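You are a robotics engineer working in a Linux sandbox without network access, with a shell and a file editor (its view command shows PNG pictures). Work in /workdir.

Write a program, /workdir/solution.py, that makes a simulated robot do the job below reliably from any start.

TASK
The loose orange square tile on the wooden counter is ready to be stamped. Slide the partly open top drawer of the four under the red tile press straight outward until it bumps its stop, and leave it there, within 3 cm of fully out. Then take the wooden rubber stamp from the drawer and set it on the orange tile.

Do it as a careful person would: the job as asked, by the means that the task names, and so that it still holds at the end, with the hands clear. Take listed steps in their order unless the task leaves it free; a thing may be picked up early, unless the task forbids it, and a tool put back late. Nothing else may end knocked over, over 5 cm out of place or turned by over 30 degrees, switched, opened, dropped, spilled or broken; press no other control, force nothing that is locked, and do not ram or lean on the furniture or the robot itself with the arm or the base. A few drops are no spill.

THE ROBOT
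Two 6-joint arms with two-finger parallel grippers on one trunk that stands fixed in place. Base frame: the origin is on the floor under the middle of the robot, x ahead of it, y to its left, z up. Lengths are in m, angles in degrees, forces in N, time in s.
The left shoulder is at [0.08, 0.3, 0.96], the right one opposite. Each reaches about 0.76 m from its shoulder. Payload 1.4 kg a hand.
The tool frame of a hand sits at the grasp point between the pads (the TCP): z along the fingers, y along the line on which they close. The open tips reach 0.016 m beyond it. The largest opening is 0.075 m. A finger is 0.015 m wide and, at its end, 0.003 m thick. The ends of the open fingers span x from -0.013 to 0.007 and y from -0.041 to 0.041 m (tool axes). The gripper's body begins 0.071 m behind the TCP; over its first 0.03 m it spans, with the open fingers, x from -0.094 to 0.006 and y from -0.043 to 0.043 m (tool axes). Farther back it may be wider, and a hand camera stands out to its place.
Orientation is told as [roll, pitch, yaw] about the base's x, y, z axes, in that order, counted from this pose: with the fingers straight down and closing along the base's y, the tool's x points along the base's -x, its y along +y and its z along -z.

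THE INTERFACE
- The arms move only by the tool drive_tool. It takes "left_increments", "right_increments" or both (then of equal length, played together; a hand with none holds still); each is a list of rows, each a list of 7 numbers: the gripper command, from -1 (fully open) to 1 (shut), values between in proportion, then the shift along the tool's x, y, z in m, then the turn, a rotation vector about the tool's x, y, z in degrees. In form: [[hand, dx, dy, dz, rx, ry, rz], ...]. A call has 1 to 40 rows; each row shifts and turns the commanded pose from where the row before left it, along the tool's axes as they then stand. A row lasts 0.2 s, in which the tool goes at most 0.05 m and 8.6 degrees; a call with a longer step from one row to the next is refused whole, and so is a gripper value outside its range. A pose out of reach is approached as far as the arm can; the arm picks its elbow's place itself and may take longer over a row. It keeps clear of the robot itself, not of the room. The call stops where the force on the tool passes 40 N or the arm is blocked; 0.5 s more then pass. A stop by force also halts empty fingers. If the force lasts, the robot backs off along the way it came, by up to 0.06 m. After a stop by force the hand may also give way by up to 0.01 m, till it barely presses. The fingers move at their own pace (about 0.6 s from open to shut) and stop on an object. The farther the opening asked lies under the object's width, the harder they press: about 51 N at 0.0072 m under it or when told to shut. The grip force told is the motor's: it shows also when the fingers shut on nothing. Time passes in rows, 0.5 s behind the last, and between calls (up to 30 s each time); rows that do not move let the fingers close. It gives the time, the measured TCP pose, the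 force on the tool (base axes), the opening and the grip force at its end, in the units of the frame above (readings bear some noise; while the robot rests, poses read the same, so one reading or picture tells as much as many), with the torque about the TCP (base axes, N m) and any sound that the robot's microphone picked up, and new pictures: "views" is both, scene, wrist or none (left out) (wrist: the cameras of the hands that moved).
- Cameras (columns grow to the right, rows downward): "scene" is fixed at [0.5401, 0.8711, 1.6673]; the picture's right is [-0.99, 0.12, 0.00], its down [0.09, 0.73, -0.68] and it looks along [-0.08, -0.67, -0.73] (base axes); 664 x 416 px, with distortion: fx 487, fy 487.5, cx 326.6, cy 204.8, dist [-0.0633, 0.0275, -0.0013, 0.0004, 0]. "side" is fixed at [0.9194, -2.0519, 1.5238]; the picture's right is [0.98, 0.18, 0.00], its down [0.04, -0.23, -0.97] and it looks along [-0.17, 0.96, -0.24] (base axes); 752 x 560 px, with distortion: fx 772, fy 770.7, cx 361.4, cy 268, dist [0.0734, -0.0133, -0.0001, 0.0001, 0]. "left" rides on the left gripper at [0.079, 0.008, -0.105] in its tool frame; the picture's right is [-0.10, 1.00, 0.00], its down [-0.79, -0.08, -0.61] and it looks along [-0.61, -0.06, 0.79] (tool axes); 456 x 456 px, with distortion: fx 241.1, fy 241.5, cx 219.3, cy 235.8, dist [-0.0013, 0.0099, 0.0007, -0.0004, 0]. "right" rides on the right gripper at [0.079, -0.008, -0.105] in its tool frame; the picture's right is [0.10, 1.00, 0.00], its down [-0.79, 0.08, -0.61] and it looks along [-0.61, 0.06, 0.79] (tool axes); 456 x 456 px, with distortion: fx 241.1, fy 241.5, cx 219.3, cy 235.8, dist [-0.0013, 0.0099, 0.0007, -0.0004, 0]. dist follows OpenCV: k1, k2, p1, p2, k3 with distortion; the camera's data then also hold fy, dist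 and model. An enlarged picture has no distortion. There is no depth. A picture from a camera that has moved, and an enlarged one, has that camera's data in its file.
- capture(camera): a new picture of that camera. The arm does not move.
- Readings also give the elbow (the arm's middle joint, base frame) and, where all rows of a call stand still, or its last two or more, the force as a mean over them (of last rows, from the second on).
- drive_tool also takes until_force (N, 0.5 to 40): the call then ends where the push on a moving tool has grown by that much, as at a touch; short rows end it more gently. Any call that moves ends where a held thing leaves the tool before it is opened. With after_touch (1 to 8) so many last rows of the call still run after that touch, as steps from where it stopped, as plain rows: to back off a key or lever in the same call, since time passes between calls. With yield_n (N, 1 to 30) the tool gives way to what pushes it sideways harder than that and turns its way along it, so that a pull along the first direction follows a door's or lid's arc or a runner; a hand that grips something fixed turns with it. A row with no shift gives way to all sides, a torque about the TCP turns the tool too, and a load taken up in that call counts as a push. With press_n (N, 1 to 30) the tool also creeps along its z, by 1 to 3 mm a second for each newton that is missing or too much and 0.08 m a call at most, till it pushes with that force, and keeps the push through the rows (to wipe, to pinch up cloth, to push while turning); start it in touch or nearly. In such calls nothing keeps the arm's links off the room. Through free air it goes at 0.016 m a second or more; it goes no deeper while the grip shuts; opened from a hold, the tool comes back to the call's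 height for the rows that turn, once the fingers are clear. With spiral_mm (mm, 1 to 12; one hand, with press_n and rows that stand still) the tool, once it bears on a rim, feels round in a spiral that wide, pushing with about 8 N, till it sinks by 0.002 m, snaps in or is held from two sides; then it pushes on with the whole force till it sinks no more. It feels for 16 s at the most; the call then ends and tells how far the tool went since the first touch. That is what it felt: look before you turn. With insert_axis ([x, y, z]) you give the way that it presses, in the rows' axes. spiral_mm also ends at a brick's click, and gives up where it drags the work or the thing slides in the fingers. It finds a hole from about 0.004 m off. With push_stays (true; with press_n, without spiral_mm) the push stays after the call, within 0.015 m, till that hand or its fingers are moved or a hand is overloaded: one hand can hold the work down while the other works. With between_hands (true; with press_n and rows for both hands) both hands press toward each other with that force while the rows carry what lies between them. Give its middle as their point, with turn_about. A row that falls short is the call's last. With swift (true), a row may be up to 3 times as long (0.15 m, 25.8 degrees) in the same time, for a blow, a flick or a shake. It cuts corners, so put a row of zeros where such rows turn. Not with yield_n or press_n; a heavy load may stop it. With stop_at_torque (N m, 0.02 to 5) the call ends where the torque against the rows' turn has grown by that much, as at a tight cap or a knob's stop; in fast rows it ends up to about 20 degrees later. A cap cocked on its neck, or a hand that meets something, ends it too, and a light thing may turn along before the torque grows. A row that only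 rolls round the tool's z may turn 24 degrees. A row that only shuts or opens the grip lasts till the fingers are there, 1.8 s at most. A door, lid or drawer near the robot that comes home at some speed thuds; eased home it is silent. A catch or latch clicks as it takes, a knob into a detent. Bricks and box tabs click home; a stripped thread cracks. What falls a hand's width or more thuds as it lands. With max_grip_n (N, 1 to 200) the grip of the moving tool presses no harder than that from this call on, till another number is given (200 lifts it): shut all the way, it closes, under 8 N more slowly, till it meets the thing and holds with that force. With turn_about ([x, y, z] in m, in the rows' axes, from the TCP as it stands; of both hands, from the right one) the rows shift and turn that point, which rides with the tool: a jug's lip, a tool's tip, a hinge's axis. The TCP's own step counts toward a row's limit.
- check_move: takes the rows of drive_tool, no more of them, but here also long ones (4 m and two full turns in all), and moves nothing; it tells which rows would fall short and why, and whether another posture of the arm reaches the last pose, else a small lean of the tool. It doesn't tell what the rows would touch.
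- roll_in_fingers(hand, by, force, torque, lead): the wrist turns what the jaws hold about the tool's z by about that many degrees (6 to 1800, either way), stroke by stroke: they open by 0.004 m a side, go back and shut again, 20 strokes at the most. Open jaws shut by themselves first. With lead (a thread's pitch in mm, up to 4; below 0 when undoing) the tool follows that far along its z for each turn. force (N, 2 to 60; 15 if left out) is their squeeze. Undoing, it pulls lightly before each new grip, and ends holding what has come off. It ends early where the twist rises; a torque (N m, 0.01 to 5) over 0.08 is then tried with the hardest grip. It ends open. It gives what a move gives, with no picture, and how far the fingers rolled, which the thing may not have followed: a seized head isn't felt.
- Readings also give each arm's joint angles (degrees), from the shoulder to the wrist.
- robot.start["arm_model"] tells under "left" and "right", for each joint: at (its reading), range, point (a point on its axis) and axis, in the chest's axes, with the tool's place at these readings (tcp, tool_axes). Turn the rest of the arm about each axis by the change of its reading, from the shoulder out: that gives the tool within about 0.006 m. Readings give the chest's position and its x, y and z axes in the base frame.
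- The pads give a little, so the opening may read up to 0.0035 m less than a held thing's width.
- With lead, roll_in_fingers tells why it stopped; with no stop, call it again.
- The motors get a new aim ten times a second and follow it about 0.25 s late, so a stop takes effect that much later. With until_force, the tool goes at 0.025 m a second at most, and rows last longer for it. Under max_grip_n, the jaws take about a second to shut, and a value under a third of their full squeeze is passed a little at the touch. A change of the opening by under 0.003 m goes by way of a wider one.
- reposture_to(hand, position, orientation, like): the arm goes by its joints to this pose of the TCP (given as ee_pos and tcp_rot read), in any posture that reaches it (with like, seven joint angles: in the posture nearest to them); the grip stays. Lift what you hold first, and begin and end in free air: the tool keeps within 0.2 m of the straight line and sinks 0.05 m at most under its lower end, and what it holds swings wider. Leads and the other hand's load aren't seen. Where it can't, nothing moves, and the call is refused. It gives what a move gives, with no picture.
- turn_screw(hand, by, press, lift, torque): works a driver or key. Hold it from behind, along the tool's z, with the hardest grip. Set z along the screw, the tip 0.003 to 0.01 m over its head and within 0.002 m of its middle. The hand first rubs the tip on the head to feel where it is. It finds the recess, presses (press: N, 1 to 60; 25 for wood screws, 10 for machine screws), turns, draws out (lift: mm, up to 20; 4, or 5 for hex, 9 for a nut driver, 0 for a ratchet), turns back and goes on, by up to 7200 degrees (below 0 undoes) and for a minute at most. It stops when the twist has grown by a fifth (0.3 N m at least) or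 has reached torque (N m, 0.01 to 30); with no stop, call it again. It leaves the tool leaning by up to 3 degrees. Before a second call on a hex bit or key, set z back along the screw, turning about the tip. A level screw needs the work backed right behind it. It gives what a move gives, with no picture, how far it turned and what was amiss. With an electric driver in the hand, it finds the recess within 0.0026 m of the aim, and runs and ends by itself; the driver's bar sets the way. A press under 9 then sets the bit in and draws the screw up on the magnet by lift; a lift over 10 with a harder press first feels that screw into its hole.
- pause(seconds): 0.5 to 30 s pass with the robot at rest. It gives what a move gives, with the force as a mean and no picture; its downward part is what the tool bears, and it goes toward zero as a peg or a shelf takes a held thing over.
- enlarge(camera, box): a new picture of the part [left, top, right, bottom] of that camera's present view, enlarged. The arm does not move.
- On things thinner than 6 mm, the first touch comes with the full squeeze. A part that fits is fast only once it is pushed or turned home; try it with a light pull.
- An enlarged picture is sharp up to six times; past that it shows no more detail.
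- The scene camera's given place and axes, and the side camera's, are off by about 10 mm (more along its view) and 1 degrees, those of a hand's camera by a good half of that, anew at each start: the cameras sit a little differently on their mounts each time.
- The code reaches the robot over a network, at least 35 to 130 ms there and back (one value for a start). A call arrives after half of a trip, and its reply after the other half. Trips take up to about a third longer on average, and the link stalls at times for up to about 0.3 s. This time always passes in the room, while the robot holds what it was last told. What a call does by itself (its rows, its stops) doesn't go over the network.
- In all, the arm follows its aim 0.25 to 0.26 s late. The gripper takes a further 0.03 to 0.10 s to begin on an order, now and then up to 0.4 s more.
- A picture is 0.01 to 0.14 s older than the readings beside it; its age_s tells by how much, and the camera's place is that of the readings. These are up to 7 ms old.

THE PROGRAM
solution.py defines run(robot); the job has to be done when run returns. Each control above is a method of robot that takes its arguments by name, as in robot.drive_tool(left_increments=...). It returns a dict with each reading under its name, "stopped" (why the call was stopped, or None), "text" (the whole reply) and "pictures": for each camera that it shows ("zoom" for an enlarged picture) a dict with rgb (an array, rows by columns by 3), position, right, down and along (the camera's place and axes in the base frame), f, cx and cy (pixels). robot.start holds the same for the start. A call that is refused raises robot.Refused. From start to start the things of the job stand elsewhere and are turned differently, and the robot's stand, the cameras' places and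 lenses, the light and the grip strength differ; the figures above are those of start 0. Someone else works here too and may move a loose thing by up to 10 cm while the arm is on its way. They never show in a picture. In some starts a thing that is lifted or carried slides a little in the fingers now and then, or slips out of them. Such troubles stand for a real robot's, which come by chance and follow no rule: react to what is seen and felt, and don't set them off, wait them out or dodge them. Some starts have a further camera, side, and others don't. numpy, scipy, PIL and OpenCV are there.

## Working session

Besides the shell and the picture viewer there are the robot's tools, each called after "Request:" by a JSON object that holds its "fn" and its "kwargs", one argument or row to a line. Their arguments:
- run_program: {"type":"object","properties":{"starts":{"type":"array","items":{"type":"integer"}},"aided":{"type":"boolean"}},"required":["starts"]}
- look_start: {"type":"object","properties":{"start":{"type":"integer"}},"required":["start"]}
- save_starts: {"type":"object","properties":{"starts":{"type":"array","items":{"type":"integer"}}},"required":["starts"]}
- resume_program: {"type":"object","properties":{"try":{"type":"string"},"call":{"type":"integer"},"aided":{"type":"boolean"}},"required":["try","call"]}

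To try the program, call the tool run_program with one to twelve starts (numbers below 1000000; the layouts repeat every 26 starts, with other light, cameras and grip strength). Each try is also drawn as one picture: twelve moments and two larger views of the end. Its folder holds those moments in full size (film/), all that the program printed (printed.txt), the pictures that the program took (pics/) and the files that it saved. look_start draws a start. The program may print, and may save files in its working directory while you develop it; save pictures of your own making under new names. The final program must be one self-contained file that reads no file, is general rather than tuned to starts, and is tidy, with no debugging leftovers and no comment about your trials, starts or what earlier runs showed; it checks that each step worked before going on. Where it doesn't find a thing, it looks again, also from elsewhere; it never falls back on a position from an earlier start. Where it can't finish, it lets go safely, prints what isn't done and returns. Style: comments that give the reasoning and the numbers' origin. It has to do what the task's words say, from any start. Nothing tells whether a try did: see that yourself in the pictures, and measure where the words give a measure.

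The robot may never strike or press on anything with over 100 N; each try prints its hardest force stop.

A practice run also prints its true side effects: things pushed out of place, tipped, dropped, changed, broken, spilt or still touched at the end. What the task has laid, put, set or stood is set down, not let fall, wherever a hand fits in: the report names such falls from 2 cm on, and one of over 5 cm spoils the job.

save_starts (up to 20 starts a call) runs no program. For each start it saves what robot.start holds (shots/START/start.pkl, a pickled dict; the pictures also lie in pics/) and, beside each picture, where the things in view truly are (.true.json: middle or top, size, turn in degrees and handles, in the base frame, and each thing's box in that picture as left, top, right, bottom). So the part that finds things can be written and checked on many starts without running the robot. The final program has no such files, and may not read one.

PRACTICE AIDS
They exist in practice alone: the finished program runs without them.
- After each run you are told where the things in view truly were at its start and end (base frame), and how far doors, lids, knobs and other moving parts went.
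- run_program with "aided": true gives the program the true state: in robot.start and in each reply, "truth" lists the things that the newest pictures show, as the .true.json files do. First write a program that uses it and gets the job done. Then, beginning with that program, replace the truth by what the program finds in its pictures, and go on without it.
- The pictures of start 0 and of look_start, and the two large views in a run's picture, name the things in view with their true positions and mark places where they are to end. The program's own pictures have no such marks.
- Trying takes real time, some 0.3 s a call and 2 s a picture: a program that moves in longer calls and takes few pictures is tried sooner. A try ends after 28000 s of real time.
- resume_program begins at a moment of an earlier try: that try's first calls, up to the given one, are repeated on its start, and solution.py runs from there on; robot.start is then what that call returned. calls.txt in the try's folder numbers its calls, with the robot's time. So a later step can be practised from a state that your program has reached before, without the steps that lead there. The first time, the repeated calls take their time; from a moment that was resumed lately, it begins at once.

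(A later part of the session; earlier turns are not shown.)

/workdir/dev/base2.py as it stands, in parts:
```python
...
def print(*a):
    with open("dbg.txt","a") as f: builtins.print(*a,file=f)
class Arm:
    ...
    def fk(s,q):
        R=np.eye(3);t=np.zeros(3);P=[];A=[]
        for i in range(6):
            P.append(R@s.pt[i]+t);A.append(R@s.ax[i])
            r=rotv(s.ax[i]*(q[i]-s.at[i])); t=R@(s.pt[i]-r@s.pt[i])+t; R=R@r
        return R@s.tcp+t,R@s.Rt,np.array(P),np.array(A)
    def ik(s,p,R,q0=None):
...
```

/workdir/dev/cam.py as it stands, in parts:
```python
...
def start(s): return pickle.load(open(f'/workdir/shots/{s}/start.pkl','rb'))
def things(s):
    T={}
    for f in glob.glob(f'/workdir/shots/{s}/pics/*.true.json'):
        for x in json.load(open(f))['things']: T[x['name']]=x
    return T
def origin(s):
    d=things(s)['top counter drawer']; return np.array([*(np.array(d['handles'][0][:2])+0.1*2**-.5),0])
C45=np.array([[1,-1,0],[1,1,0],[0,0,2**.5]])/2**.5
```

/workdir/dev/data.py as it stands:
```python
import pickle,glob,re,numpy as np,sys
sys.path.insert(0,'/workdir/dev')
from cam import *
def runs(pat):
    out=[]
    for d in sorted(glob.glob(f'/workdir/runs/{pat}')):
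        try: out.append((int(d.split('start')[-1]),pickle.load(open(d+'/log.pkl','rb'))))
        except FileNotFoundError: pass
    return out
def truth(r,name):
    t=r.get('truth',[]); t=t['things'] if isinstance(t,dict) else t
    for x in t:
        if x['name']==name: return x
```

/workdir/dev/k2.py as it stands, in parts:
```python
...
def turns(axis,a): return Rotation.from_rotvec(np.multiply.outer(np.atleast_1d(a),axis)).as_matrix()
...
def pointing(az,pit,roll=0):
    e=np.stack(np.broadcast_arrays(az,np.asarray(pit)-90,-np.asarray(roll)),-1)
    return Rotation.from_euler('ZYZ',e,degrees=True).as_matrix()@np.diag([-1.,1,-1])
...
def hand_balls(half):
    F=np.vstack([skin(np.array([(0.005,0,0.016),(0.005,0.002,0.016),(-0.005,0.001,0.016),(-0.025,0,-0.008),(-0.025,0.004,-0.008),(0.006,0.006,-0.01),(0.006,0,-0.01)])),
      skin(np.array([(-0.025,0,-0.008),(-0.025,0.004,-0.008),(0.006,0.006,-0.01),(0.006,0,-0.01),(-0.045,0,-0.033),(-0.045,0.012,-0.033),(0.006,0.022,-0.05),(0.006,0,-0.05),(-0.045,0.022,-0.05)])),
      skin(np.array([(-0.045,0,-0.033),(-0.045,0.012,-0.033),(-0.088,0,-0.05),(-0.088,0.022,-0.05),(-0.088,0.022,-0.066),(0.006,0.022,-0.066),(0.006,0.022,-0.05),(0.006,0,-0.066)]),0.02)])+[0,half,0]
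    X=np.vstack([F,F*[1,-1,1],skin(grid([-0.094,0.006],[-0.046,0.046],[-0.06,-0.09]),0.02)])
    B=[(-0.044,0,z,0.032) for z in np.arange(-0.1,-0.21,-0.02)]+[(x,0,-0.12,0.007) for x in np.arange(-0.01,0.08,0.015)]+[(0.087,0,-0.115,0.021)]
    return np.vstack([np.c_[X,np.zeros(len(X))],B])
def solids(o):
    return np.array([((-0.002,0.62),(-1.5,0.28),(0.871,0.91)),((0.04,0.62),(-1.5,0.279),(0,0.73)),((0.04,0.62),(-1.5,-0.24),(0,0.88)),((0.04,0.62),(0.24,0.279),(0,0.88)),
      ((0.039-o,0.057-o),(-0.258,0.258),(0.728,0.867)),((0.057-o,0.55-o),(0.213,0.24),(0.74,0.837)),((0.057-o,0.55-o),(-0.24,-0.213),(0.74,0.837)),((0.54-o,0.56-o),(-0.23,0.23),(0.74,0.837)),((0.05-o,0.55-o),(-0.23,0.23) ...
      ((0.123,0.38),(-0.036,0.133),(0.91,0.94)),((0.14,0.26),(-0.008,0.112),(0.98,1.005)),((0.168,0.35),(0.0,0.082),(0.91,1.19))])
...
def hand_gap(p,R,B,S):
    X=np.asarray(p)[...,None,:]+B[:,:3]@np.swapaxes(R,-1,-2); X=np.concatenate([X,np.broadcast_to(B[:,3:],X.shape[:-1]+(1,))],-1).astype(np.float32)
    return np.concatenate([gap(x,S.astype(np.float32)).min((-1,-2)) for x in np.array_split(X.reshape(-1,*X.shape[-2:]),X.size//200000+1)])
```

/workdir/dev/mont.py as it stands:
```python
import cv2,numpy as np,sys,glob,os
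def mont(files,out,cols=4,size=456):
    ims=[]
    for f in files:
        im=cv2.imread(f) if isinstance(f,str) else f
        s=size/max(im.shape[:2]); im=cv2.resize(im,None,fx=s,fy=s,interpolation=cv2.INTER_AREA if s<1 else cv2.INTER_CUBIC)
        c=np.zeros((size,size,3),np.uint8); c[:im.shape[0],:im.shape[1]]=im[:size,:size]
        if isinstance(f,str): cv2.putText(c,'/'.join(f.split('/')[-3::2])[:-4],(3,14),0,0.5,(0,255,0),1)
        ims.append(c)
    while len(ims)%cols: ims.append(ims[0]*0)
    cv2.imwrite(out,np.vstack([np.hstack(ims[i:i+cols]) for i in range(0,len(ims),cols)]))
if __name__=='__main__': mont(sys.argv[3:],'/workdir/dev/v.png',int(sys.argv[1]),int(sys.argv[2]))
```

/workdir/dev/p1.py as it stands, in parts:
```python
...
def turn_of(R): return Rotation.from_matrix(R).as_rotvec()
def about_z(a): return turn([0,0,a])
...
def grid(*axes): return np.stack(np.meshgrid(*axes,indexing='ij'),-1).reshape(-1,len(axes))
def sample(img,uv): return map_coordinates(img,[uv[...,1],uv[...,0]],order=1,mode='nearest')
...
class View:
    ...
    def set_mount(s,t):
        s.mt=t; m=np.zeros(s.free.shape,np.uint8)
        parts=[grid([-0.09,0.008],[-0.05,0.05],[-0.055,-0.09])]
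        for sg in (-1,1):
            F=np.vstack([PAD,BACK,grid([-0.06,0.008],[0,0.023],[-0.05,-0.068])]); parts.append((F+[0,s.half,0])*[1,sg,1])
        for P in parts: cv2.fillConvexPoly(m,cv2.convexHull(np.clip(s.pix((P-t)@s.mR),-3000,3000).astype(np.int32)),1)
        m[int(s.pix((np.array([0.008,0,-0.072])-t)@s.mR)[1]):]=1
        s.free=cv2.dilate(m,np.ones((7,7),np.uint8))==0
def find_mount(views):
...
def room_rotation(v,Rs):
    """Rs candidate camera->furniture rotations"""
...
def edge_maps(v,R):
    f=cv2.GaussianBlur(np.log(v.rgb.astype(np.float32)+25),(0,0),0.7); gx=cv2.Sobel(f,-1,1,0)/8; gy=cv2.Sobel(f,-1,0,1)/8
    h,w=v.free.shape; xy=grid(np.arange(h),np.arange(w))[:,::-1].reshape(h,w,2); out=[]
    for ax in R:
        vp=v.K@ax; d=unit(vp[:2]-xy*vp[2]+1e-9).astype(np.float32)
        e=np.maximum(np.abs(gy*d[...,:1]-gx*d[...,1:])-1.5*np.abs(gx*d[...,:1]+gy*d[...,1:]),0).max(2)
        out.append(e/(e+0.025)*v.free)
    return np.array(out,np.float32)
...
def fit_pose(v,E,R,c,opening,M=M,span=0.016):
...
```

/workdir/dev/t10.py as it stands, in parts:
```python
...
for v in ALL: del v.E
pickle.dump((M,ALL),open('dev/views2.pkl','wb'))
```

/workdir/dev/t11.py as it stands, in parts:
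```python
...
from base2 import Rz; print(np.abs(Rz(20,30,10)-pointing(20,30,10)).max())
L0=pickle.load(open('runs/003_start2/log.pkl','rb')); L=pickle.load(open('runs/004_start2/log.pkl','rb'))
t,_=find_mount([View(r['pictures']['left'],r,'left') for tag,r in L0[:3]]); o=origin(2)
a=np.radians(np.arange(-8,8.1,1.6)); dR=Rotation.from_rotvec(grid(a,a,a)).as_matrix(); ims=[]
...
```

View /workdir/dev/v.png

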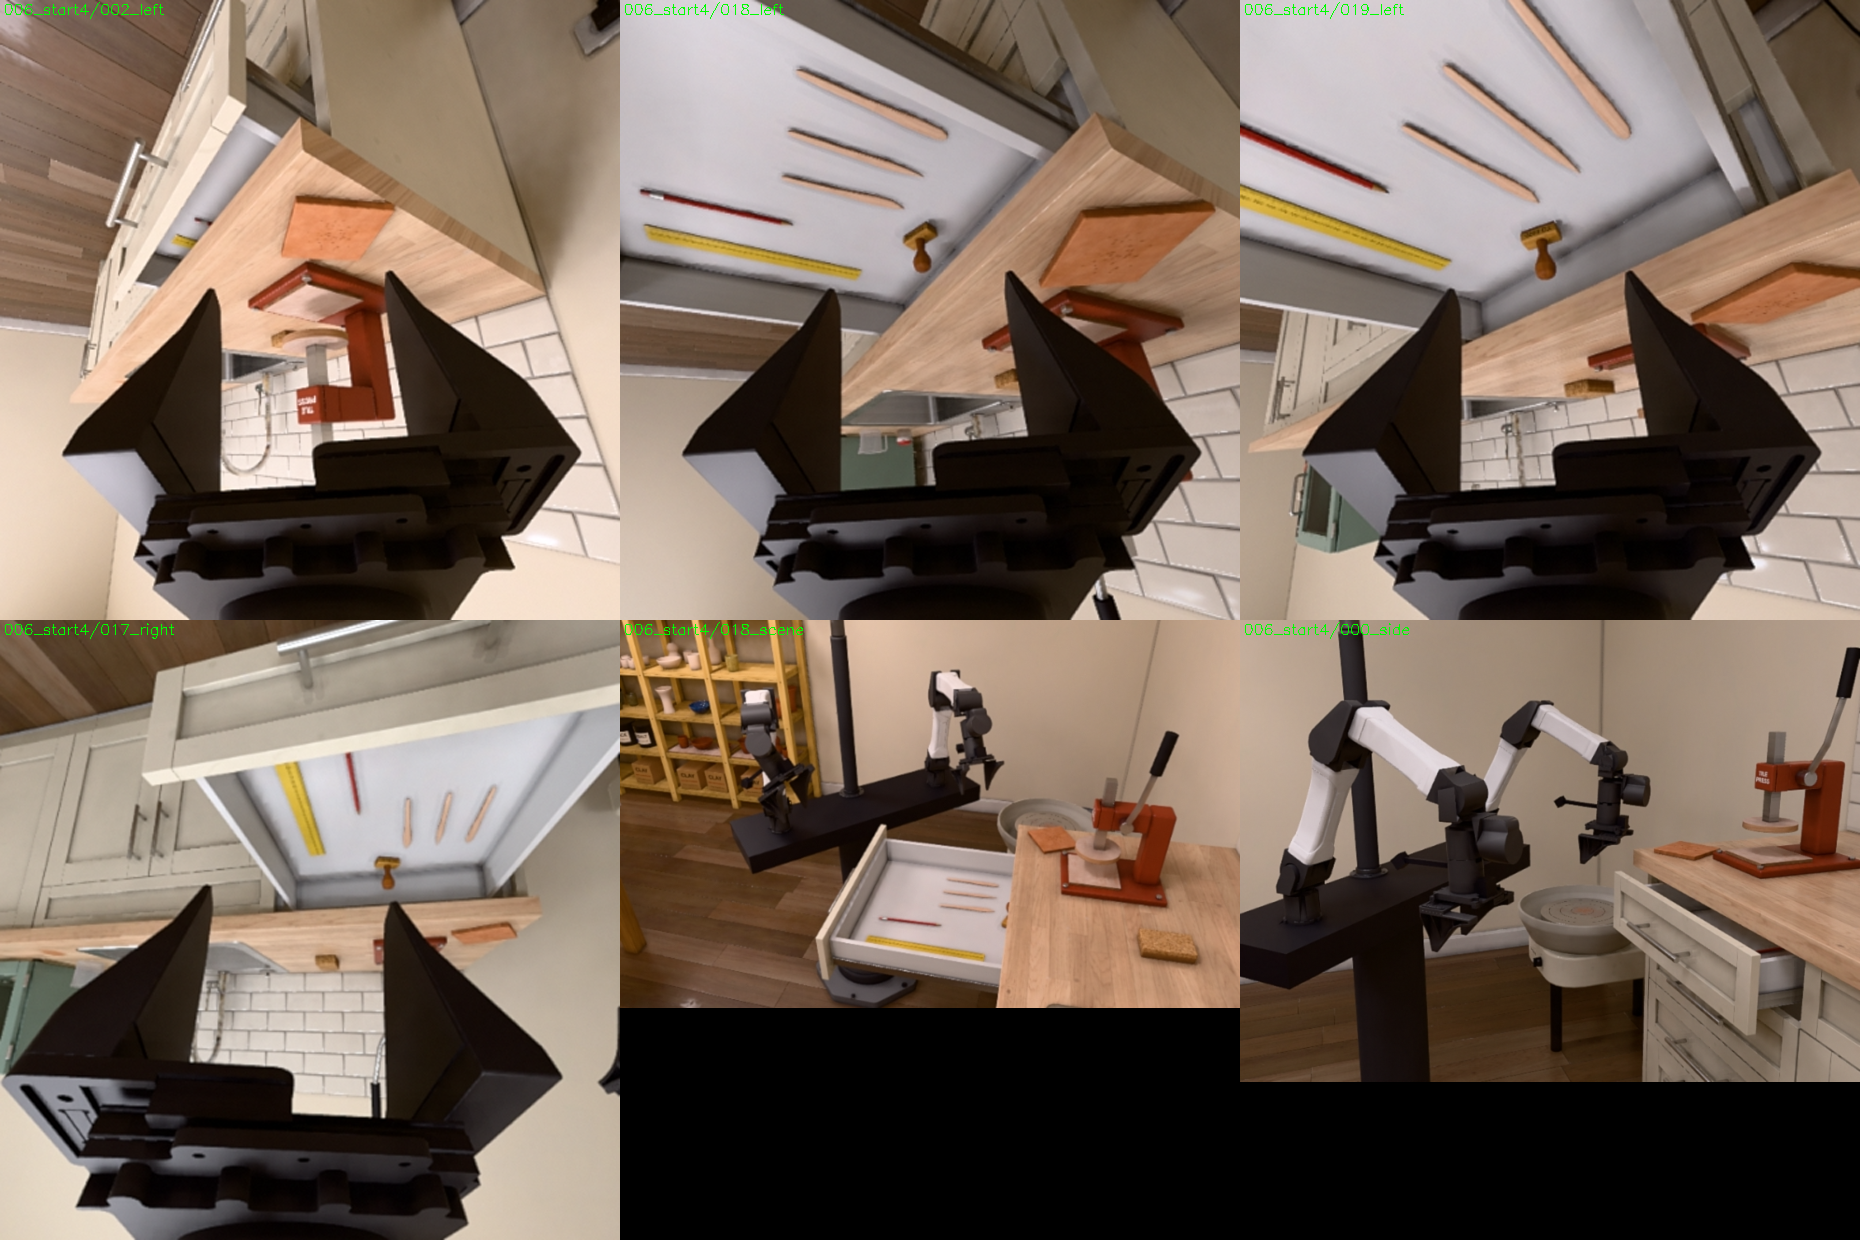

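```bash
cd /workdir/dev; cat > lay.py <<'E'
from data import *
import pickle,os
def layouts():
    if os.path.exists('/workdir/dev/lay.pkl'): return pickle.load(open('/workdir/dev/lay.pkl','rb'))
    out={}
    R={s:L for s,L in runs('00[3567]_*')}
    for s in range(26):
        T=things(s); o=origin(s); f=lambda x:C45.T@(np.array(x)-o)
        st=T.get('rubber stamp')
        if st: p=f(st['centre'])-[.375,0,0]
        else:
            st=[truth(r,'rubber stamp') for t,r in R[s] if t in('R6','L2','L3') and truth(r,'rubber stamp')][-1]; p=f(st['centre'])
        ti=T['terracotta tile']
        out[s]=dict(o=o,stamp=p,syaw=st['yaw']-45,tile=f(ti['centre']),tyaw=ti['yaw']-45)
    pickle.dump(out,open('/workdir/dev/lay.pkl','wb')); return out
E
cat > g1.py <<'E'
from lay import *; from k2 import *
np.set_printoptions(precision=3,suppress=True,linewidth=200)
LY=layouts(); st=start(0)
K={h:Kin(st,h) for h in ('left','right')}
k=K['left']; print(k.pt, k.ax, np.degrees(k.rng).T, k.tcp, k.wrist)
G=grid(np.arange(-60,81,5.),np.arange(10,81,5.),np.arange(-180,180,7.5)); R=pointing(*G.T); tilt=np.degrees(np.abs(np.arcsin(R[:,2,1])))
m=tilt<62; G,R,tilt=G[m],R[m],tilt[m]
B=hand_balls(0.024); S=solids(0.475)[[0,5,6,7,8,9]]
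for s,l in sorted(LY.items(),key=lambda x:-x[1]['stamp'][0]):
    ball=np.r_[l['stamp'][:2],0.759+0.057]; p=ball-R@[-0.003,0,0.004]
    txt=''
    for h in ('left','right'):
        q,mg=K[h].ik(p@C45.T+l['o'],R); ok=(mg>4)&(np.degrees(q[:,2])>30)
        g=np.full(len(G),-1.); 
        if ok.any(): g[ok]=hand_gap(p[ok],C45.T@R[ok],B,S)
        txt+='\n    '+h[0]
        for t in (1,12,22,32,45,62):
            i=np.where(tilt<t,g,-2).argmax(); txt+=' | %4d %s'%(g[i]*1000,'%3d %2d %4d'%tuple(G[i]))
    print(s,l['stamp'][:2],(l['stamp']@C45.T+l['o'])[:2],txt)
E
time python g1.py
```

```text
[[0.06  0.3   0.919]
 [0.08  0.3   0.96 ]
 [0.199 0.301 1.196]
 [0.441 0.302 1.125]
 [0.481 0.302 1.051]
 [0.441 0.302 1.015]] [[ 0.     0.    -1.   ]
 [-0.004  1.     0.   ]
 [-0.004  1.     0.   ]
 [-0.004  1.     0.   ]
 [ 1.     0.004  0.007]
 [-0.007 -0.006  1.   ]] [[-148.  -88.    2.  -88.    2. -118.]
 [ 173.  118.  175.   88.  178.  118.]] [0.398 0.303 0.884] [0.441 0.302 1.051]
2 [0.009 0.023] [0.671 0.092] 
    l |   -5  35 25    0 |   -5  35 25   -7 |   18  25 40  157 |   18  25 40  157 |   18  25 40  157 |   18  25 40  157
    r |    1  45 25    0 |    1  45 25    0 |    1  45 25    0 |    1  45 25    0 |    4  25 15   45 |   12  10 10   60
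4 [0.003 0.006] [0.714 0.11 ] 
    l |   -6  25 25    0 |   -5  20 25    7 |    0  20 25   22 |   17  15 40  142 |   17  15 40  142 |   17  15 40  142
    r | -1000 -60 10 -180 | -1000 -60 10 -180 | -1000 -60 10 -180 | -1000 -60 10 -180 | -1000 -60 10 -180 | -1000 -60 10 -180
20 [-0.001  0.146] [0.577 0.242] 
    l |   26  55 40 -180 |   26  65 45 -165 |   26  65 45 -165 |   26  65 45 -165 |   26  65 45 -165 |   26  65 45 -165
    r |  -20  35 15    0 |  -19  35 15    7 |  -13  35 15   22 |   -6  40 20   30 |    5  55 15  -45 |   15  30 25  105
23 [-0.006  0.121] [0.591 0.15 ] 
    l |   32  45 45 -180 |   32  45 45 -180 |   32  45 45 -180 |   32  45 45 -180 |   32  45 45 -180 |   32  45 45 -180
    r |    9  45 30    0 |    9  45 30    0 |   10  35 25  -22 |   10  35 25  -22 |   12  50 20   45 |   18  25 25  105
15 [-0.008  0.13 ] [0.689 0.19 ] 
    l |    7  40 30    0 |   19  40 40  165 |   24  35 45  157 |   24  35 45  157 |   24  35 45  157 |   24  35 45  157
    r | -1000 -60 10 -180 | -1000 -60 10 -180 | -1000 -60 10 -180 | -1000 -60 10 -180 | -1000 -60 10 -180 | -1000 -60 10 -180
17 [-0.009  0.055] [0.671 0.207] 
    l |   12  45 30    0 |   30  45 45  172 |   30  45 45  172 |   30  45 45  172 |   30  45 45  172 |   30  45 45  172
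    r | -1000 -60 10 -180 | -1000 -60 10 -180 | -1000 -60 10 -180 | -1000 -60 10 -180 | -1000 -60 10 -180 | -1000 -60 10 -180
8 [-0.012 -0.005] [0.712 0.092] 
    l |    4  20 25    0 |    5  20 25    7 |    8  15 25   22 |   14   5 45  135 |   16   5 20   45 |   23  15 20   67
    r | -1000 -60 10 -180 | -1000 -60 10 -180 |  -28  25 10   15 |  -20  15 10   30 |   -6  10 10   45 |   23  10 15   60
0 [-0.022 -0.038] [0.692 0.097] 
    l |   10  25 30    0 |   10  25 30    0 |   26  20 45  150 |   26  20 45  150 |   26  20 45  150 |   29  10 20   60
    r |  -20  20 15    0 |  -19  15 15    7 |   -1  20 20   22 |    3  15 20   30 |   16  10 20   45 |   29  10 20   60
13 [-0.024  0.078] [0.644 0.142] 
    l |   35  45 45 -180 |   40  40 50  172 |   40  40 50  172 |   40  40 50  172 |   40  40 50  172 |   40  40 50  172
    r |    4  30 25    0 |    5  30 25    7 |   10  20 25   22 |   15  20 25   30 |   25  35 25   45 |   29  40 30   90
19 [-0.031  0.122] [0.573 0.133] 
    l |   43  45 50 -180 |   43  45 50 -180 |   43  45 50 -180 |   43  45 50 -180 |   43  45 50 -180 |   43  45 50 -180
    r |   23  45 35    0 |   23  45 35    0 |   23  45 35    0 |   27  50 30   30 |   28  45 40  120 |   30  35 40  112
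1 [-0.036  0.049] [0.621 0.149] 
    l |   43  45 50 -180 |   43  45 50 -180 |   43  45 50 -180 |   43  45 50 -180 |   43  45 50 -180 |   43  45 50 -180
    r |   17  30 30    0 |   18  30 30    7 |   23  20 30   22 |   31  45 30   37 |   31  45 30   37 |   31  45 30   37
22 [-0.041  0.064] [0.643 0.12 ] 
    l |   29  40 35    0 |   42  35 55  172 |   42  35 55  172 |   42  35 55  172 |   42  35 55  172 |   42  35 55  172
    r |   17  30 30    0 |   18  25 30    7 |   23  15 30   22 |   32  25 30   37 |   32  25 30   37 |   32  25 30   37
24 [-0.056  0.081] [0.62  0.051] 
    l |   30  20 35    0 |   42  25 55  165 |   42  25 55  165 |   42  25 55  165 |   42  25 55  165 |   42  25 55  165
    r |   40  45 40    0 |   40  45 40    0 |   40  45 40    0 |   40  45 40    0 |   40  45 40    0 |   40  45 40    0
14 [-0.06   0.074] [0.622 0.185] 
    l |   46  50 55 -180 |   46  50 55 -180 |   46  50 55 -180 |   46  50 55 -180 |   46  50 55 -180 |   46  50 55 -180
    r |   -7  35 20    0 |   -7  30 20    7 |   -1  25 20   22 |    3  20 20   30 |   28  35 25   45 |   29  30 35  105
10 [-0.061  0.148] [0.569 0.095] 
    l |   28  50 45    0 |   31  55 40  -15 |   36  10 65   52 |   36  10 65   52 |   36  10 65   52 |   36  10 65   52
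    r |   32  60 40    0 |   36  60 40   15 |   38  65 60  142 |   38  65 60  142 |   38  65 60  142 |   38  65 60  142
25 [-0.071 -0.019] [0.75 0.04] 
    l |   -7 -35 20    0 |   -7 -40 20    7 |   -1 -45 20   22 |   15 -35 25   30 |   28 -45 25   45 |   30 -50 25   52
    r | -1000 -60 10 -180 | -1000 -60 10 -180 | -1000 -60 10 -180 | -1000 -60 10 -180 | -1000 -60 10 -180 | -1000 -60 10 -180
18 [-0.076  0.018] [0.65  0.134] 
    l |   43  25 40    0 |   43  25 40    0 |   43  25 40    0 |   43  25 40    0 |   43  25 40    0 |   43  25 40    0
    r |    4  30 25    0 |    5  25 25    7 |   10  20 25   22 |   15  15 25   30 |   30  15 30   52 |   30  15 30   52
6 [-0.077 -0.037] [0.653 0.059] 
    l |   43  20 40    0 |   43  20 40    0 |   43  20 40    0 |   43  20 40    0 |   43  20 40    0 |   43  20 40    0
    r |   30  10 35    0 |   31  10 35    7 |   36   0 35   22 |   36   0 35   22 |   36   0 35   22 |   36   0 35   22
12 [-0.081  0.131] [0.602 0.104] 
    l |   40  45 40    0 |   40  45 40   -7 |   40  45 40   -7 |   40  45 40   -7 |   40  45 40   -7 |   40  45 40   -7
    r |   43  50 40    0 |   43  50 40    0 |   43  50 40    0 |   43  50 40    0 |   43  50 40    0 |   43  50 40    0
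11 [-0.084  0.172] [0.5   0.202] 
    l |   29 -45 80    0 |   33  60 80  105 |   34  45 70   90 |   34  45 65   90 |   34  45 65   90 |   34  45 65   90
    r |   16  65 35    0 |   17  80 35   -7 |   17  80 30  -15 |   29  60 55  112 |   32  40 55   82 |   32  40 55   82
5 [-0.085  0.015] [0.61 0.09] 
    l |   46  40 55 -180 |   46  40 55 -180 |   46  40 55 -180 |   46  40 55 -180 |   46  40 55 -180 |   46  40 55 -180
    r |   43  10 40    0 |   43  10 40    0 |   43  10 40    0 |   43  10 40    0 |   43  10 40    0 |   43  10 40    0
7 [-0.1    0.139] [0.512 0.168] 
    l |   46  80 55 -180 |   46  80 55 -180 |   46  80 55 -180 |   46  80 55 -180 |   46  80 55 -180 |   46  80 55 -180
    r |   43  60 40    0 |   43  60 40    0 |   43  60 40    0 |   43  60 40    0 |   43  60 40    0 |   43  60 40    0
9 [-0.11   0.058] [0.598 0.067] 
    l |   46  35 55 -180 |   46  35 55 -180 |   46  35 55 -180 |   46  35 55 -180 |   46  35 55 -180 |   46  35 55 -180
    r |   43  10 40    0 |   43  10 40    0 |   43  10 40    0 |   43  10 40    0 |   43  10 40    0 |   43  10 40    0
16 [-0.113 -0.004] [0.604 0.057] 
    l |   46  35 55 -180 |   46  35 55 -180 |   46  35 55 -180 |   46  35 55 -180 |   46  35 55 -180 |   46  35 55 -180
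    r |   43  -5 40    0 |   43  -5 40    0 |   43  -5 40    0 |   43  -5 40    0 |   43  -5 40    0 |   43  -5 40    0
21 [-0.141  0.168] [0.533 0.159] 
    l |   32 -45 80    0 |   37  45 80   90 |   37  45 75   90 |   37  45 75   90 |   37  45 75   90 |   37  45 75   90
    r |   20  65 35    0 |   20  80 35   -7 |   24  70 55  142 |   33  60 55  112 |   33  60 55  112 |   33  60 55  112
3 [-0.182  0.021] [0.608 0.026] 
    l |   43 -15 40    0 |   43 -15 40    0 |   43 -15 40    0 |   43 -15 40    0 |   43 -15 40    0 |   43 -15 40    0
    r |   43 -15 40    0 |   43 -15 40    0 |   43 -15 40    0 |   43 -15 40    0 |   43 -15 40    0 |   43 -15 40    0
real	0m31.257s
user	0m29.480s
sys	0m1.763s
```

```bash
cd /workdir; ls runs/004_start2/pics; python dev/mont.py 4 500 runs/004_start2/pics/*zoom*.png
```

```text
028_left.json
028_left.png
028_scene.json
028_scene.png
029_left.json
029_left.png
030_zoom.json
030_zoom.png
031_left.json
031_left.png
032_zoom.json
032_zoom.png
033_left.json
033_left.png
033_scene.json
033_scene.png
034_zoom.json
034_zoom.png
035_left.json
035_left.png
035_scene.json
035_scene.png
036_zoom.json
036_zoom.png
037_side.json
037_side.png
```

View /workdir/dev/v.png

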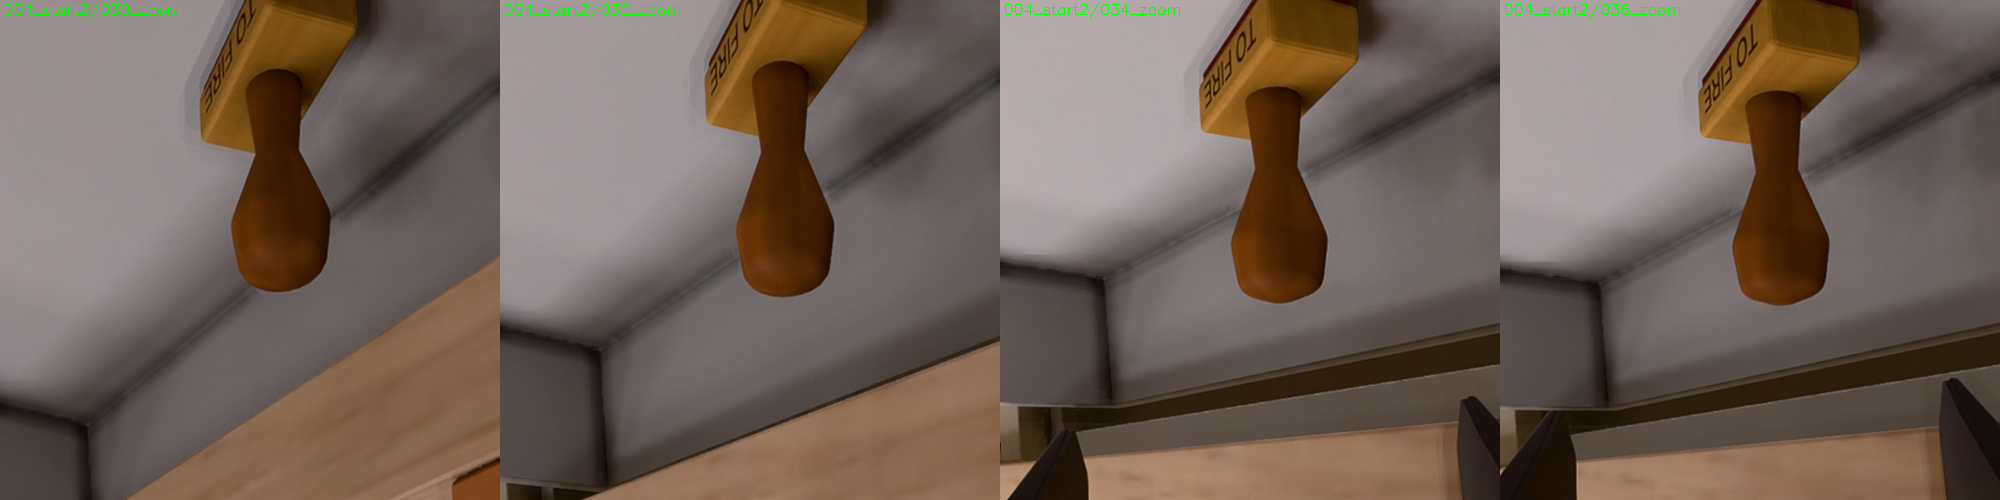

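```bash
cd /workdir; cat > dev/t12.py <<'E'
import sys,pickle; sys.path.insert(0,'/workdir/dev')
from data import *; from k2 import *; from mont import mont
np.set_printoptions(precision=4,suppress=True,linewidth=200)
M,_=pickle.load(open('dev/views2.pkl','rb'))
L0=pickle.load(open('runs/003_start2/log.pkl','rb')); L=pickle.load(open('runs/004_start2/log.pkl','rb'))
t,_=find_mount([View(r['pictures']['left'],r,'left') for tag,r in L0[:3]]); o=origin(2)
a=np.radians(np.arange(-8,8.1,1.6)); dR=Rotation.from_rotvec(grid(a,a,a)).as_matrix(); V=[]
for i in range(0,8,2):
    r=L[i][1]; v=View(r['pictures']['left'],r,'left'); v.set_mount(t); R,_,_=room_rotation(v,dR@C45.T@v.R); c=C45.T@(v.tcp-o)+R@v.mR.T@t
    R,c,sc,n=fit_pose(v,edge_maps(v,R),R,c,0.4747,M); z=View(L[i+1][1]['pictures']['zoom']); V.append((z,R,c))
    f=z.rgb.astype(np.float32); z.m=cv2.GaussianBlur((((f[...,0]+1)/(f[...,2]+8)>2.2)&(f[...,0]<175)).astype(np.float32),(0,0),1)
print(z.rgb.shape)
ring=np.linspace(0,2*np.pi,40)
def parts(x):
    h0,r0,h1,r1,h2,r2,h3,r3,h4,yaw,hb=x[:11]
    C=lambda h,r:np.c_[r*np.cos(ring),r*np.sin(ring),ring*0+h]
    return [grid([-.025,.025],[-.014,.014],[0.005,h0])@about_z(yaw*20).T,grid([-.023,.023],[-.012,.012],[0,0.005])@about_z(yaw*20).T,np.vstack([C(h0,r0),C(h1,r1)]),np.vstack([C(h1,r1),C(h2,r2),C(h3,r3),C(h4,0)])]
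def rend(x,i):
    z,R,c=V[i]; m=np.zeros(z.m.shape,np.uint8); s=np.r_[C45.T@(np.array([0.671,0.092,0.759])-o)]+x[11+3*i:14+3*i]
    for P in parts(x): cv2.fillConvexPoly(m,cv2.convexHull((z.pix((P+s-c)@R)*16).astype(np.int32)),255,cv2.LINE_AA,4)
    return m/255.
def roi(i):
    return cv2.dilate((rend(x0,i)>0.5).astype(np.uint8),np.ones((61,61),np.uint8))>0
x0=np.r_[.021,.008,.038,.006,.057,.013,.068,.011,.071,np.radians(-76)/20,0,np.zeros(12)]
RO=[roi(i) for i in range(4)]
from scipy.optimize import least_squares
def res(x,sg):
    return np.r_[np.concatenate([(cv2.GaussianBlur(rend(x,i)-V[i][0].m,(0,0),sg))[::2,::2][RO[i][::2,::2]] for i in range(4)]),(x[8]-.071)*3e4,x[10:]*100]
x=x0.copy()
for sg in (10,5,2.5):
    for it in range(5):
        e=res(x,sg); J=np.array([(res(x+d*2e-4,sg)-res(x-d*2e-4,sg))/4e-4 for d in np.eye(len(x))]).T
        x=x-np.linalg.solve(J.T@J+1e5*np.eye(len(x)),J.T@e)
    print(x[:9],np.degrees(x[9]*20),x[11:].reshape(4,3),(e**2).sum())
ims=[]
for i in range(4):
    im=V[i][0].rgb[:,:,::-1].copy(); cs=cv2.findContours((rend(x,i)>.5).astype(np.uint8),0,1)[0]; cv2.drawContours(im,cs,-1,(0,255,0),1); ims.append(im)
mont(ims,'dev/v.png',4,500)
E
time python dev/t12.py
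```

```text
(456, 456, 3)
[0.0144 0.0069 0.0356 0.0059 0.0563 0.0139 0.069  0.0111 0.071 ] -73.45759735128576 [[ 0.0015 -0.0027 -0.003 ]
 [-0.0014 -0.0059 -0.0038]
 [-0.0029  0.0003 -0.0002]
 [ 0.001  -0.0037 -0.0005]] 30.448165669619073
[0.0153 0.0075 0.0359 0.0058 0.0571 0.014  0.0701 0.0113 0.071 ] -73.80029167209035 [[ 0.0036 -0.0051 -0.0062]
 [ 0.001  -0.0087 -0.0066]
 [-0.0014 -0.0015 -0.0019]
 [ 0.0028 -0.0057 -0.0024]] 76.26436490730835
[0.0156 0.0077 0.036  0.0057 0.0573 0.0141 0.0705 0.0115 0.071 ] -73.92547004087967 [[ 0.0046 -0.0063 -0.0077]
 [ 0.0021 -0.0099 -0.0079]
 [-0.0008 -0.0023 -0.0026]
 [ 0.0035 -0.0065 -0.0032]] 152.20255309673965
real	0m24.692s
user	0m26.146s
sys	0m0.277s
```

View /workdir/dev/v.png

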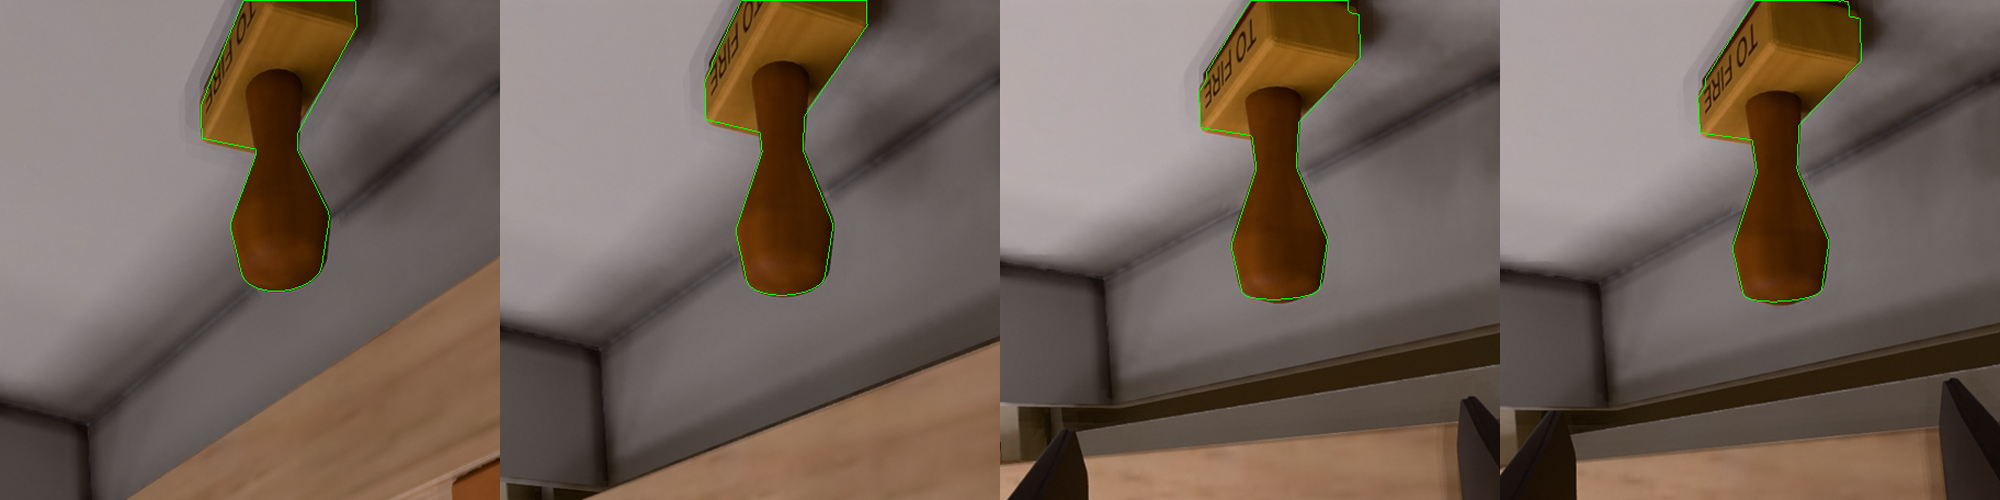

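```bash
cd /workdir; cat > dev/t13.py <<'E'
import sys,pickle; sys.path.insert(0,'/workdir/dev')
from data import *; from k2 import *
np.set_printoptions(precision=2,suppress=True,linewidth=200)
M,ALL=pickle.load(open('dev/views2.pkl','rb'))
st=start(0); K={h:Kin(st,h) for h in ('left','right')}
D={}
for v in ALL:
    h='left' if v.tag[0]=='L' else 'right'; T=C45@v.Rn@v.mR.T; p=C45@v.cn+origin(v.s)-T@v.mt
    q=K[h].ik(v.tcp,v.tool)[0][0]; k=K[h]
    R=np.eye(3);A=[]
    for i in range(6): A.append(R@k.ax[i]); R=R@turns(k.ax[i],q[i]-k.at[i])[0]
    A=np.array(A); P=k.fk(q)[2][0]
    D.setdefault((v.s,h),[]).append(dict(tag=v.tag,e=turn_of(T@v.tool.T),dp=p-v.tcp,A=A.T,J=np.cross(A,v.tcp-P).T,tool=v.tool))
for key in list(D)[:8]:
    print(key)
    for d in D[key]: print('   ',d['tag'],'base',np.degrees(d['e']),'tool',np.degrees(d['tool'].T@d['e']),'dp',d['dp']*1000,'tool',d['tool'].T@d['dp']*1000)
# marginal likelihood of the variances
def nll(x,show=False):
    s=np.exp(x); tot=0
    for L in D.values():
        H=np.vstack([np.block([[d['A'],d['tool'],np.zeros((3,3)),np.zeros((3,3)),np.zeros((3,3))],[d['J'],np.zeros((3,3)),d['tool'],np.eye(3),-np.cross(np.eye(3),d['tool']@[0.044,0,0.0])*0]]) for d in L]); y=np.concatenate([np.r_[d['e'],d['dp']] for d in L])
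        P=np.r_[s[:6],s[6:9],s[9:12],[s[12]]*3,0,0,0]**2; N=np.tile(np.r_[[s[13]]*3,[s[14]]*3],len(L))**2
        S=(H*P)@H.T+np.diag(N); tot+=y@np.linalg.solve(S,y)+np.linalg.slogdet(S)[1]
    return tot/2
r=minimize(nll,np.log(np.r_[[0.02]*9,[0.004]*4,0.01,0.003]),method='L-BFGS-B',bounds=[(-9,0)]*15); s=np.exp(r.x)
print(r.fun,'joints',np.degrees(s[:6]),'tool rot',np.degrees(s[6:9]),'tool t',s[9:12]*1000,'base t',s[12]*1000,'noise',np.degrees(s[13]),s[14]*1000)
E
time python dev/t13.py
```

```text
(0, 'left')
    L1 base [-0.12  4.09 -1.53] tool [1.3  4.07 0.93] dp [ -1.85  -1.07 -12.7 ] tool [ 9.25 -1.23  8.88]
    L2 base [ 0.9   4.25 -1.57] tool [1.05 4.35 1.17] dp [-2.92  6.35 -6.76] tool [7.41 5.38 3.27]
    L3 base [ 2.94  4.23 -1.85] tool [-1.64  3.97  3.4 ] dp [-1.76 11.3  -7.62] tool [ 5.03 11.4   5.8 ]
(0, 'right')
    R1 base [-2.37 -1.9   1.52] tool [ 1.27 -0.23 -3.15] dp [-0.97  2.25 -2.01] tool [0.98 2.39 1.83]
    R2 base [-2.67 -2.36  1.24] tool [ 0.21 -0.99 -3.63] dp [-1.01  0.16 -1.98] tool [ 0.86 -1.96  0.62]
    R3 base [-2.66 -2.45  1.21] tool [ 0.17 -1.02 -3.67] dp [-1.13 -1.19 -1.64] tool [-0.03 -2.27 -0.44]
    R6 base [-2.14 -1.5   1.94] tool [ 0.97 -0.24 -3.09] dp [-3.9   0.68  0.16] tool [ 2.36  2.54 -1.93]
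(25, 'left')
    L1 base [ 2.01  0.12 -1.19] tool [-0.83  0.29  2.16] dp [-1.39 -1.96 -1.9 ] tool [ 2.14 -2.06  0.75]
    L2 base [ 2.15 -0.24 -1.52] tool [-0.98  0.34  2.43] dp [0.05 0.6  0.41] tool [-0.13  0.6  -0.41]
    L3 base [ 2.46 -0.03 -1.67] tool [-1.05 -0.24  2.77] dp [-1.58  0.62  0.47] tool [ 0.98  0.75 -1.26]
(25, 'right')
    R1 base [0.86 2.7  1.77] tool [-2.84  1.75  0.13] dp [  0.01  -0.05 -11.42] tool [ 7.53 -0.06  8.59]
    R2 base [-1.52  2.81  2.01] tool [ 3.16  2.06 -0.3 ] dp [  3.08  -5.05 -14.81] tool [ -5.76 -14.16   4.54]
    R3 base [-2.    2.77  2.17] tool [ 3.41  2.05 -0.72] dp [  1.35  -6.63 -15.15] tool [ -6.18 -15.22   2.31]
    R6 base [2.92 1.78 1.63] tool [-3.73  0.11  0.65] dp [ 1.71  3.49 -5.46] tool [0.55 2.1  6.35]
(1, 'left')
    L1 base [-1.39 -4.49  2.01] tool [-0.46 -4.59 -2.2 ] dp [-3.69  0.41  9.73] tool [-3.14  0.1  -9.92]
    L2 base [-2.42 -3.82  1.91] tool [ 0.1  -4.34 -2.29] dp [-3.16 -2.89 11.33] tool [ -4.12  -3.71 -10.78]
    L3 base [-3.5  -3.79  1.68] tool [ 2.17 -3.47 -3.57] dp [-4.86 -7.04  9.29] tool [ -0.83  -6.58 -10.75]
(1, 'right')
    R1 base [ 3.09  2.07 -1.18] tool [-2.01 -0.04  3.34] dp [-3.57  2.68 -3.76] tool [3.56 4.21 1.89]
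    R2 base [ 2.21  2.88 -0.06] tool [0.47 1.99 3.  ] dp [-1.7  -5.2  -0.55] tool [-2.47 -3.24 -3.69]
    R3 base [ 1.87  2.84 -0.09] tool [0.64 1.79 2.82] dp [-3.67 -4.93 -1.12] tool [-0.8  -4.33 -4.43]
    R6 base [ 4.38  0.88 -1.79] tool [-2.39 -1.44  3.93] dp [-3.15  3.67  0.03] tool [ 0.7   4.75 -0.53]
(10, 'left')
    L1 base [ 0.98  1.76 -2.5 ] tool [0.91 1.84 2.47] dp [ 0.84 -1.27 -5.96] tool [ 2.96 -1.2   5.25]
    L2 base [ 1.97  1.47 -2.6 ] tool [0.08 1.95 3.  ] dp [ 1.5   6.31 -3.47] tool [1.99 6.51 2.8 ]
    L3 base [ 3.02  2.07 -2.62] tool [-1.11  1.82  3.97] dp [ 1.22  6.74 -2.86] tool [0.16 6.63 3.34]
(10, 'right')
    R1 base [-0.91 -4.66 -0.49] tool [ 2.82 -3.35 -1.9 ] dp [-2.56  4.05  5.99] tool [-4.07  4.84 -4.34]
    R2 base [-1.09 -4.64 -1.07] tool [-2.43 -2.73 -3.24] dp [-7.35  5.59  8.2 ] tool [ 9.08  7.05 -4.52]
    R3 base [-0.86 -4.53 -1.44] tool [-2.59 -2.87 -2.89] dp [-7.32  3.31 10.13] tool [ 7.48  8.11 -6.73]
    R6 base [-2.61 -3.68  0.09] tool [ 3.25 -1.92 -2.47] dp [-3.06 -3.43  6.69] tool [-0.41 -1.45 -7.97]
-3660.4176409862584 joints [0.72 0.26 0.01 2.19 1.77 2.45] tool rot [0.37 0.44 0.12] tool t [0.12 0.12 0.35] base t 5.701258885057181 noise 0.16832691331372576 1.2617318651559937
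real	0m5.727s
user	0m8.950s
sys	0m0.088s
```

```bash
cd /workdir; cat > dev/t14.py <<'E'
import sys,pickle; sys.path.insert(0,'/workdir/dev')
from lay import *; from k2 import *; from mont import mont
np.set_printoptions(precision=2,suppress=True,linewidth=220)
M,ALL=pickle.load(open('dev/views2.pkl','rb')); LY=layouts(); ims=[]
for v in ALL:
    if v.tag!='L2': continue
    l=LY[v.s]; f=np.log(cv2.GaussianBlur(v.rgb.astype(np.float32),(0,0),0.6)+4)
    def col(X):
        uv=v.pix((X-v.cn)@v.Rn); ok=sample(v.free.astype(np.float32),uv)>0.9; ok&=(uv>0).all(1)&(uv<455).all(1)
        c=np.median(np.stack([sample(f[...,i],uv[ok]) for i in range(3)],-1),0); return np.array([c[1],c[0]-c[1],c[1]-c[2]])
    s=np.r_[l['stamp'][:2],0.759]; a=np.linspace(-1,1,5)
    fl=col(grid(np.linspace(-.25,0,9),np.linspace(-.18,.18,9),[0.759])); 
    print('%2d floor'%v.s,fl,'knob',col(s+grid(a*.004,a*.004,[.055]))-fl,'block',col(s+grid([-.018,.018],a*.006,[.017])@about_z(np.radians(l['syaw'])).T)-fl,'tile',col(l['tile']+grid(a*.03,a*.03,[.006]))-fl,'counter',col(grid(np.linspace(0.005,.11,9),np.linspace(-.15,.27,19),[.91]))-fl)
    uv=v.pix((s+[0,0,.03]-v.cn)@v.Rn); ims.append(cv2.getRectSubPix(v.rgb[:,:,::-1].copy(),(90,90),tuple(uv)))
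    uv=v.pix((l['tile']-v.cn)@v.Rn); ims.append(cv2.getRectSubPix(v.rgb[:,:,::-1].copy(),(180,180),tuple(uv)))
mont(ims,'dev/v.png',8,230)
E
time python dev/t14.py
```

```text
 0 floor [5.41 0.04 0.02] knob [-1.45  0.63  1.85] block [-0.56  0.3   0.75] tile [-0.57  0.42  0.47] counter [-0.21  0.17  0.22]
25 floor [ 5.38  0.02 -0.01] knob [-1.34  0.62  1.81] block [-0.57  0.34  0.88] tile [-0.55  0.45  0.49] counter [-0.2   0.18  0.23]
 1 floor [5.23 0.14 0.07] knob [-1.35  0.6   1.87] block [-0.55  0.33  0.9 ] tile [-0.57  0.43  0.49] counter [-0.2   0.17  0.21]
10 floor [5.34 0.04 0.01] knob [-1.36  0.62  1.92] block [-0.59  0.34  0.83] tile [-0.61  0.45  0.47] counter [-0.22  0.18  0.22]
11 floor [ 5.24  0.03 -0.03] knob [-1.55  0.64  1.78] block [-0.25  0.16  0.36] tile [-0.62  0.45  0.47] counter [-0.21  0.18  0.22]
12 floor [ 5.24  0.03 -0.  ] knob [-1.35  0.61  1.87] block [-0.66  0.35  1.03] tile [-0.51  0.43  0.45] counter [-0.21  0.19  0.21]
13 floor [5.28 0.07 0.03] knob [-1.37  0.61  1.78] block [-0.6   0.34  0.91] tile [-0.54  0.44  0.45] counter [-0.22  0.19  0.22]
14 floor [5.38 0.04 0.04] knob [-1.4   0.61  1.94] block [-0.64  0.33  0.85] tile [-0.62  0.43  0.54] counter [-0.24  0.17  0.22]
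15 floor [ 5.47 -0.01 -0.  ] knob [-1.4   0.62  1.65] block [-0.74  0.36  0.94] tile [-0.54  0.42  0.4 ] counter [-0.19  0.18  0.2 ]
17 floor [ 5.3  -0.02 -0.03] knob [-1.38  0.59  1.87] block [-0.66  0.33  0.95] tile [-0.54  0.44  0.52] counter [-0.2   0.17  0.23]
18 floor [5.56 0.   0.  ] knob [-1.21  0.58  1.2 ] block [-0.51  0.32  0.64] tile [-0.43  0.42  0.37] counter [-0.16  0.16  0.2 ]
19 floor [5.23 0.08 0.02] knob [-1.37  0.63  1.94] block [-0.76  0.37  1.28] tile [-0.63  0.45  0.52] counter [-0.24  0.19  0.23]
 3 floor [ 5.19  0.   -0.01] knob [-1.37  0.6   1.9 ] block [-0.63  0.34  0.86] tile [-0.6   0.45  0.51] counter [-0.22  0.18  0.22]
 4 floor [ 5.23  0.04 -0.02] knob [-1.36  0.63  1.86] block [-0.52  0.31  0.8 ] tile [-0.61  0.45  0.51] counter [-0.21  0.18  0.22]
20 floor [ 5.55  0.   -0.  ] knob [-1.29  0.62  1.61] block [-0.62  0.36  0.84] tile [-0.45  0.42  0.37] counter [-0.19  0.19  0.18]
22 floor [5.3  0.09 0.03] knob [-1.39  0.62  2.02] block [-0.66  0.34  1.08] tile [-0.45  0.42  0.46] counter [-0.27  0.23  0.24]
23 floor [5.37 0.07 0.05] knob [-1.38  0.6   2.01] block [-0.61  0.33  0.87] tile [-0.57  0.43  0.47] counter [-0.2   0.18  0.21]
 8 floor [5.1  0.06 0.06] knob [-1.48  0.64  1.94] block [-0.59  0.33  1.07] tile [-0.64  0.46  0.64] counter [-0.22  0.18  0.25]
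real	0m0.663s
user	0m0.720s
sys	0m0.109s
```

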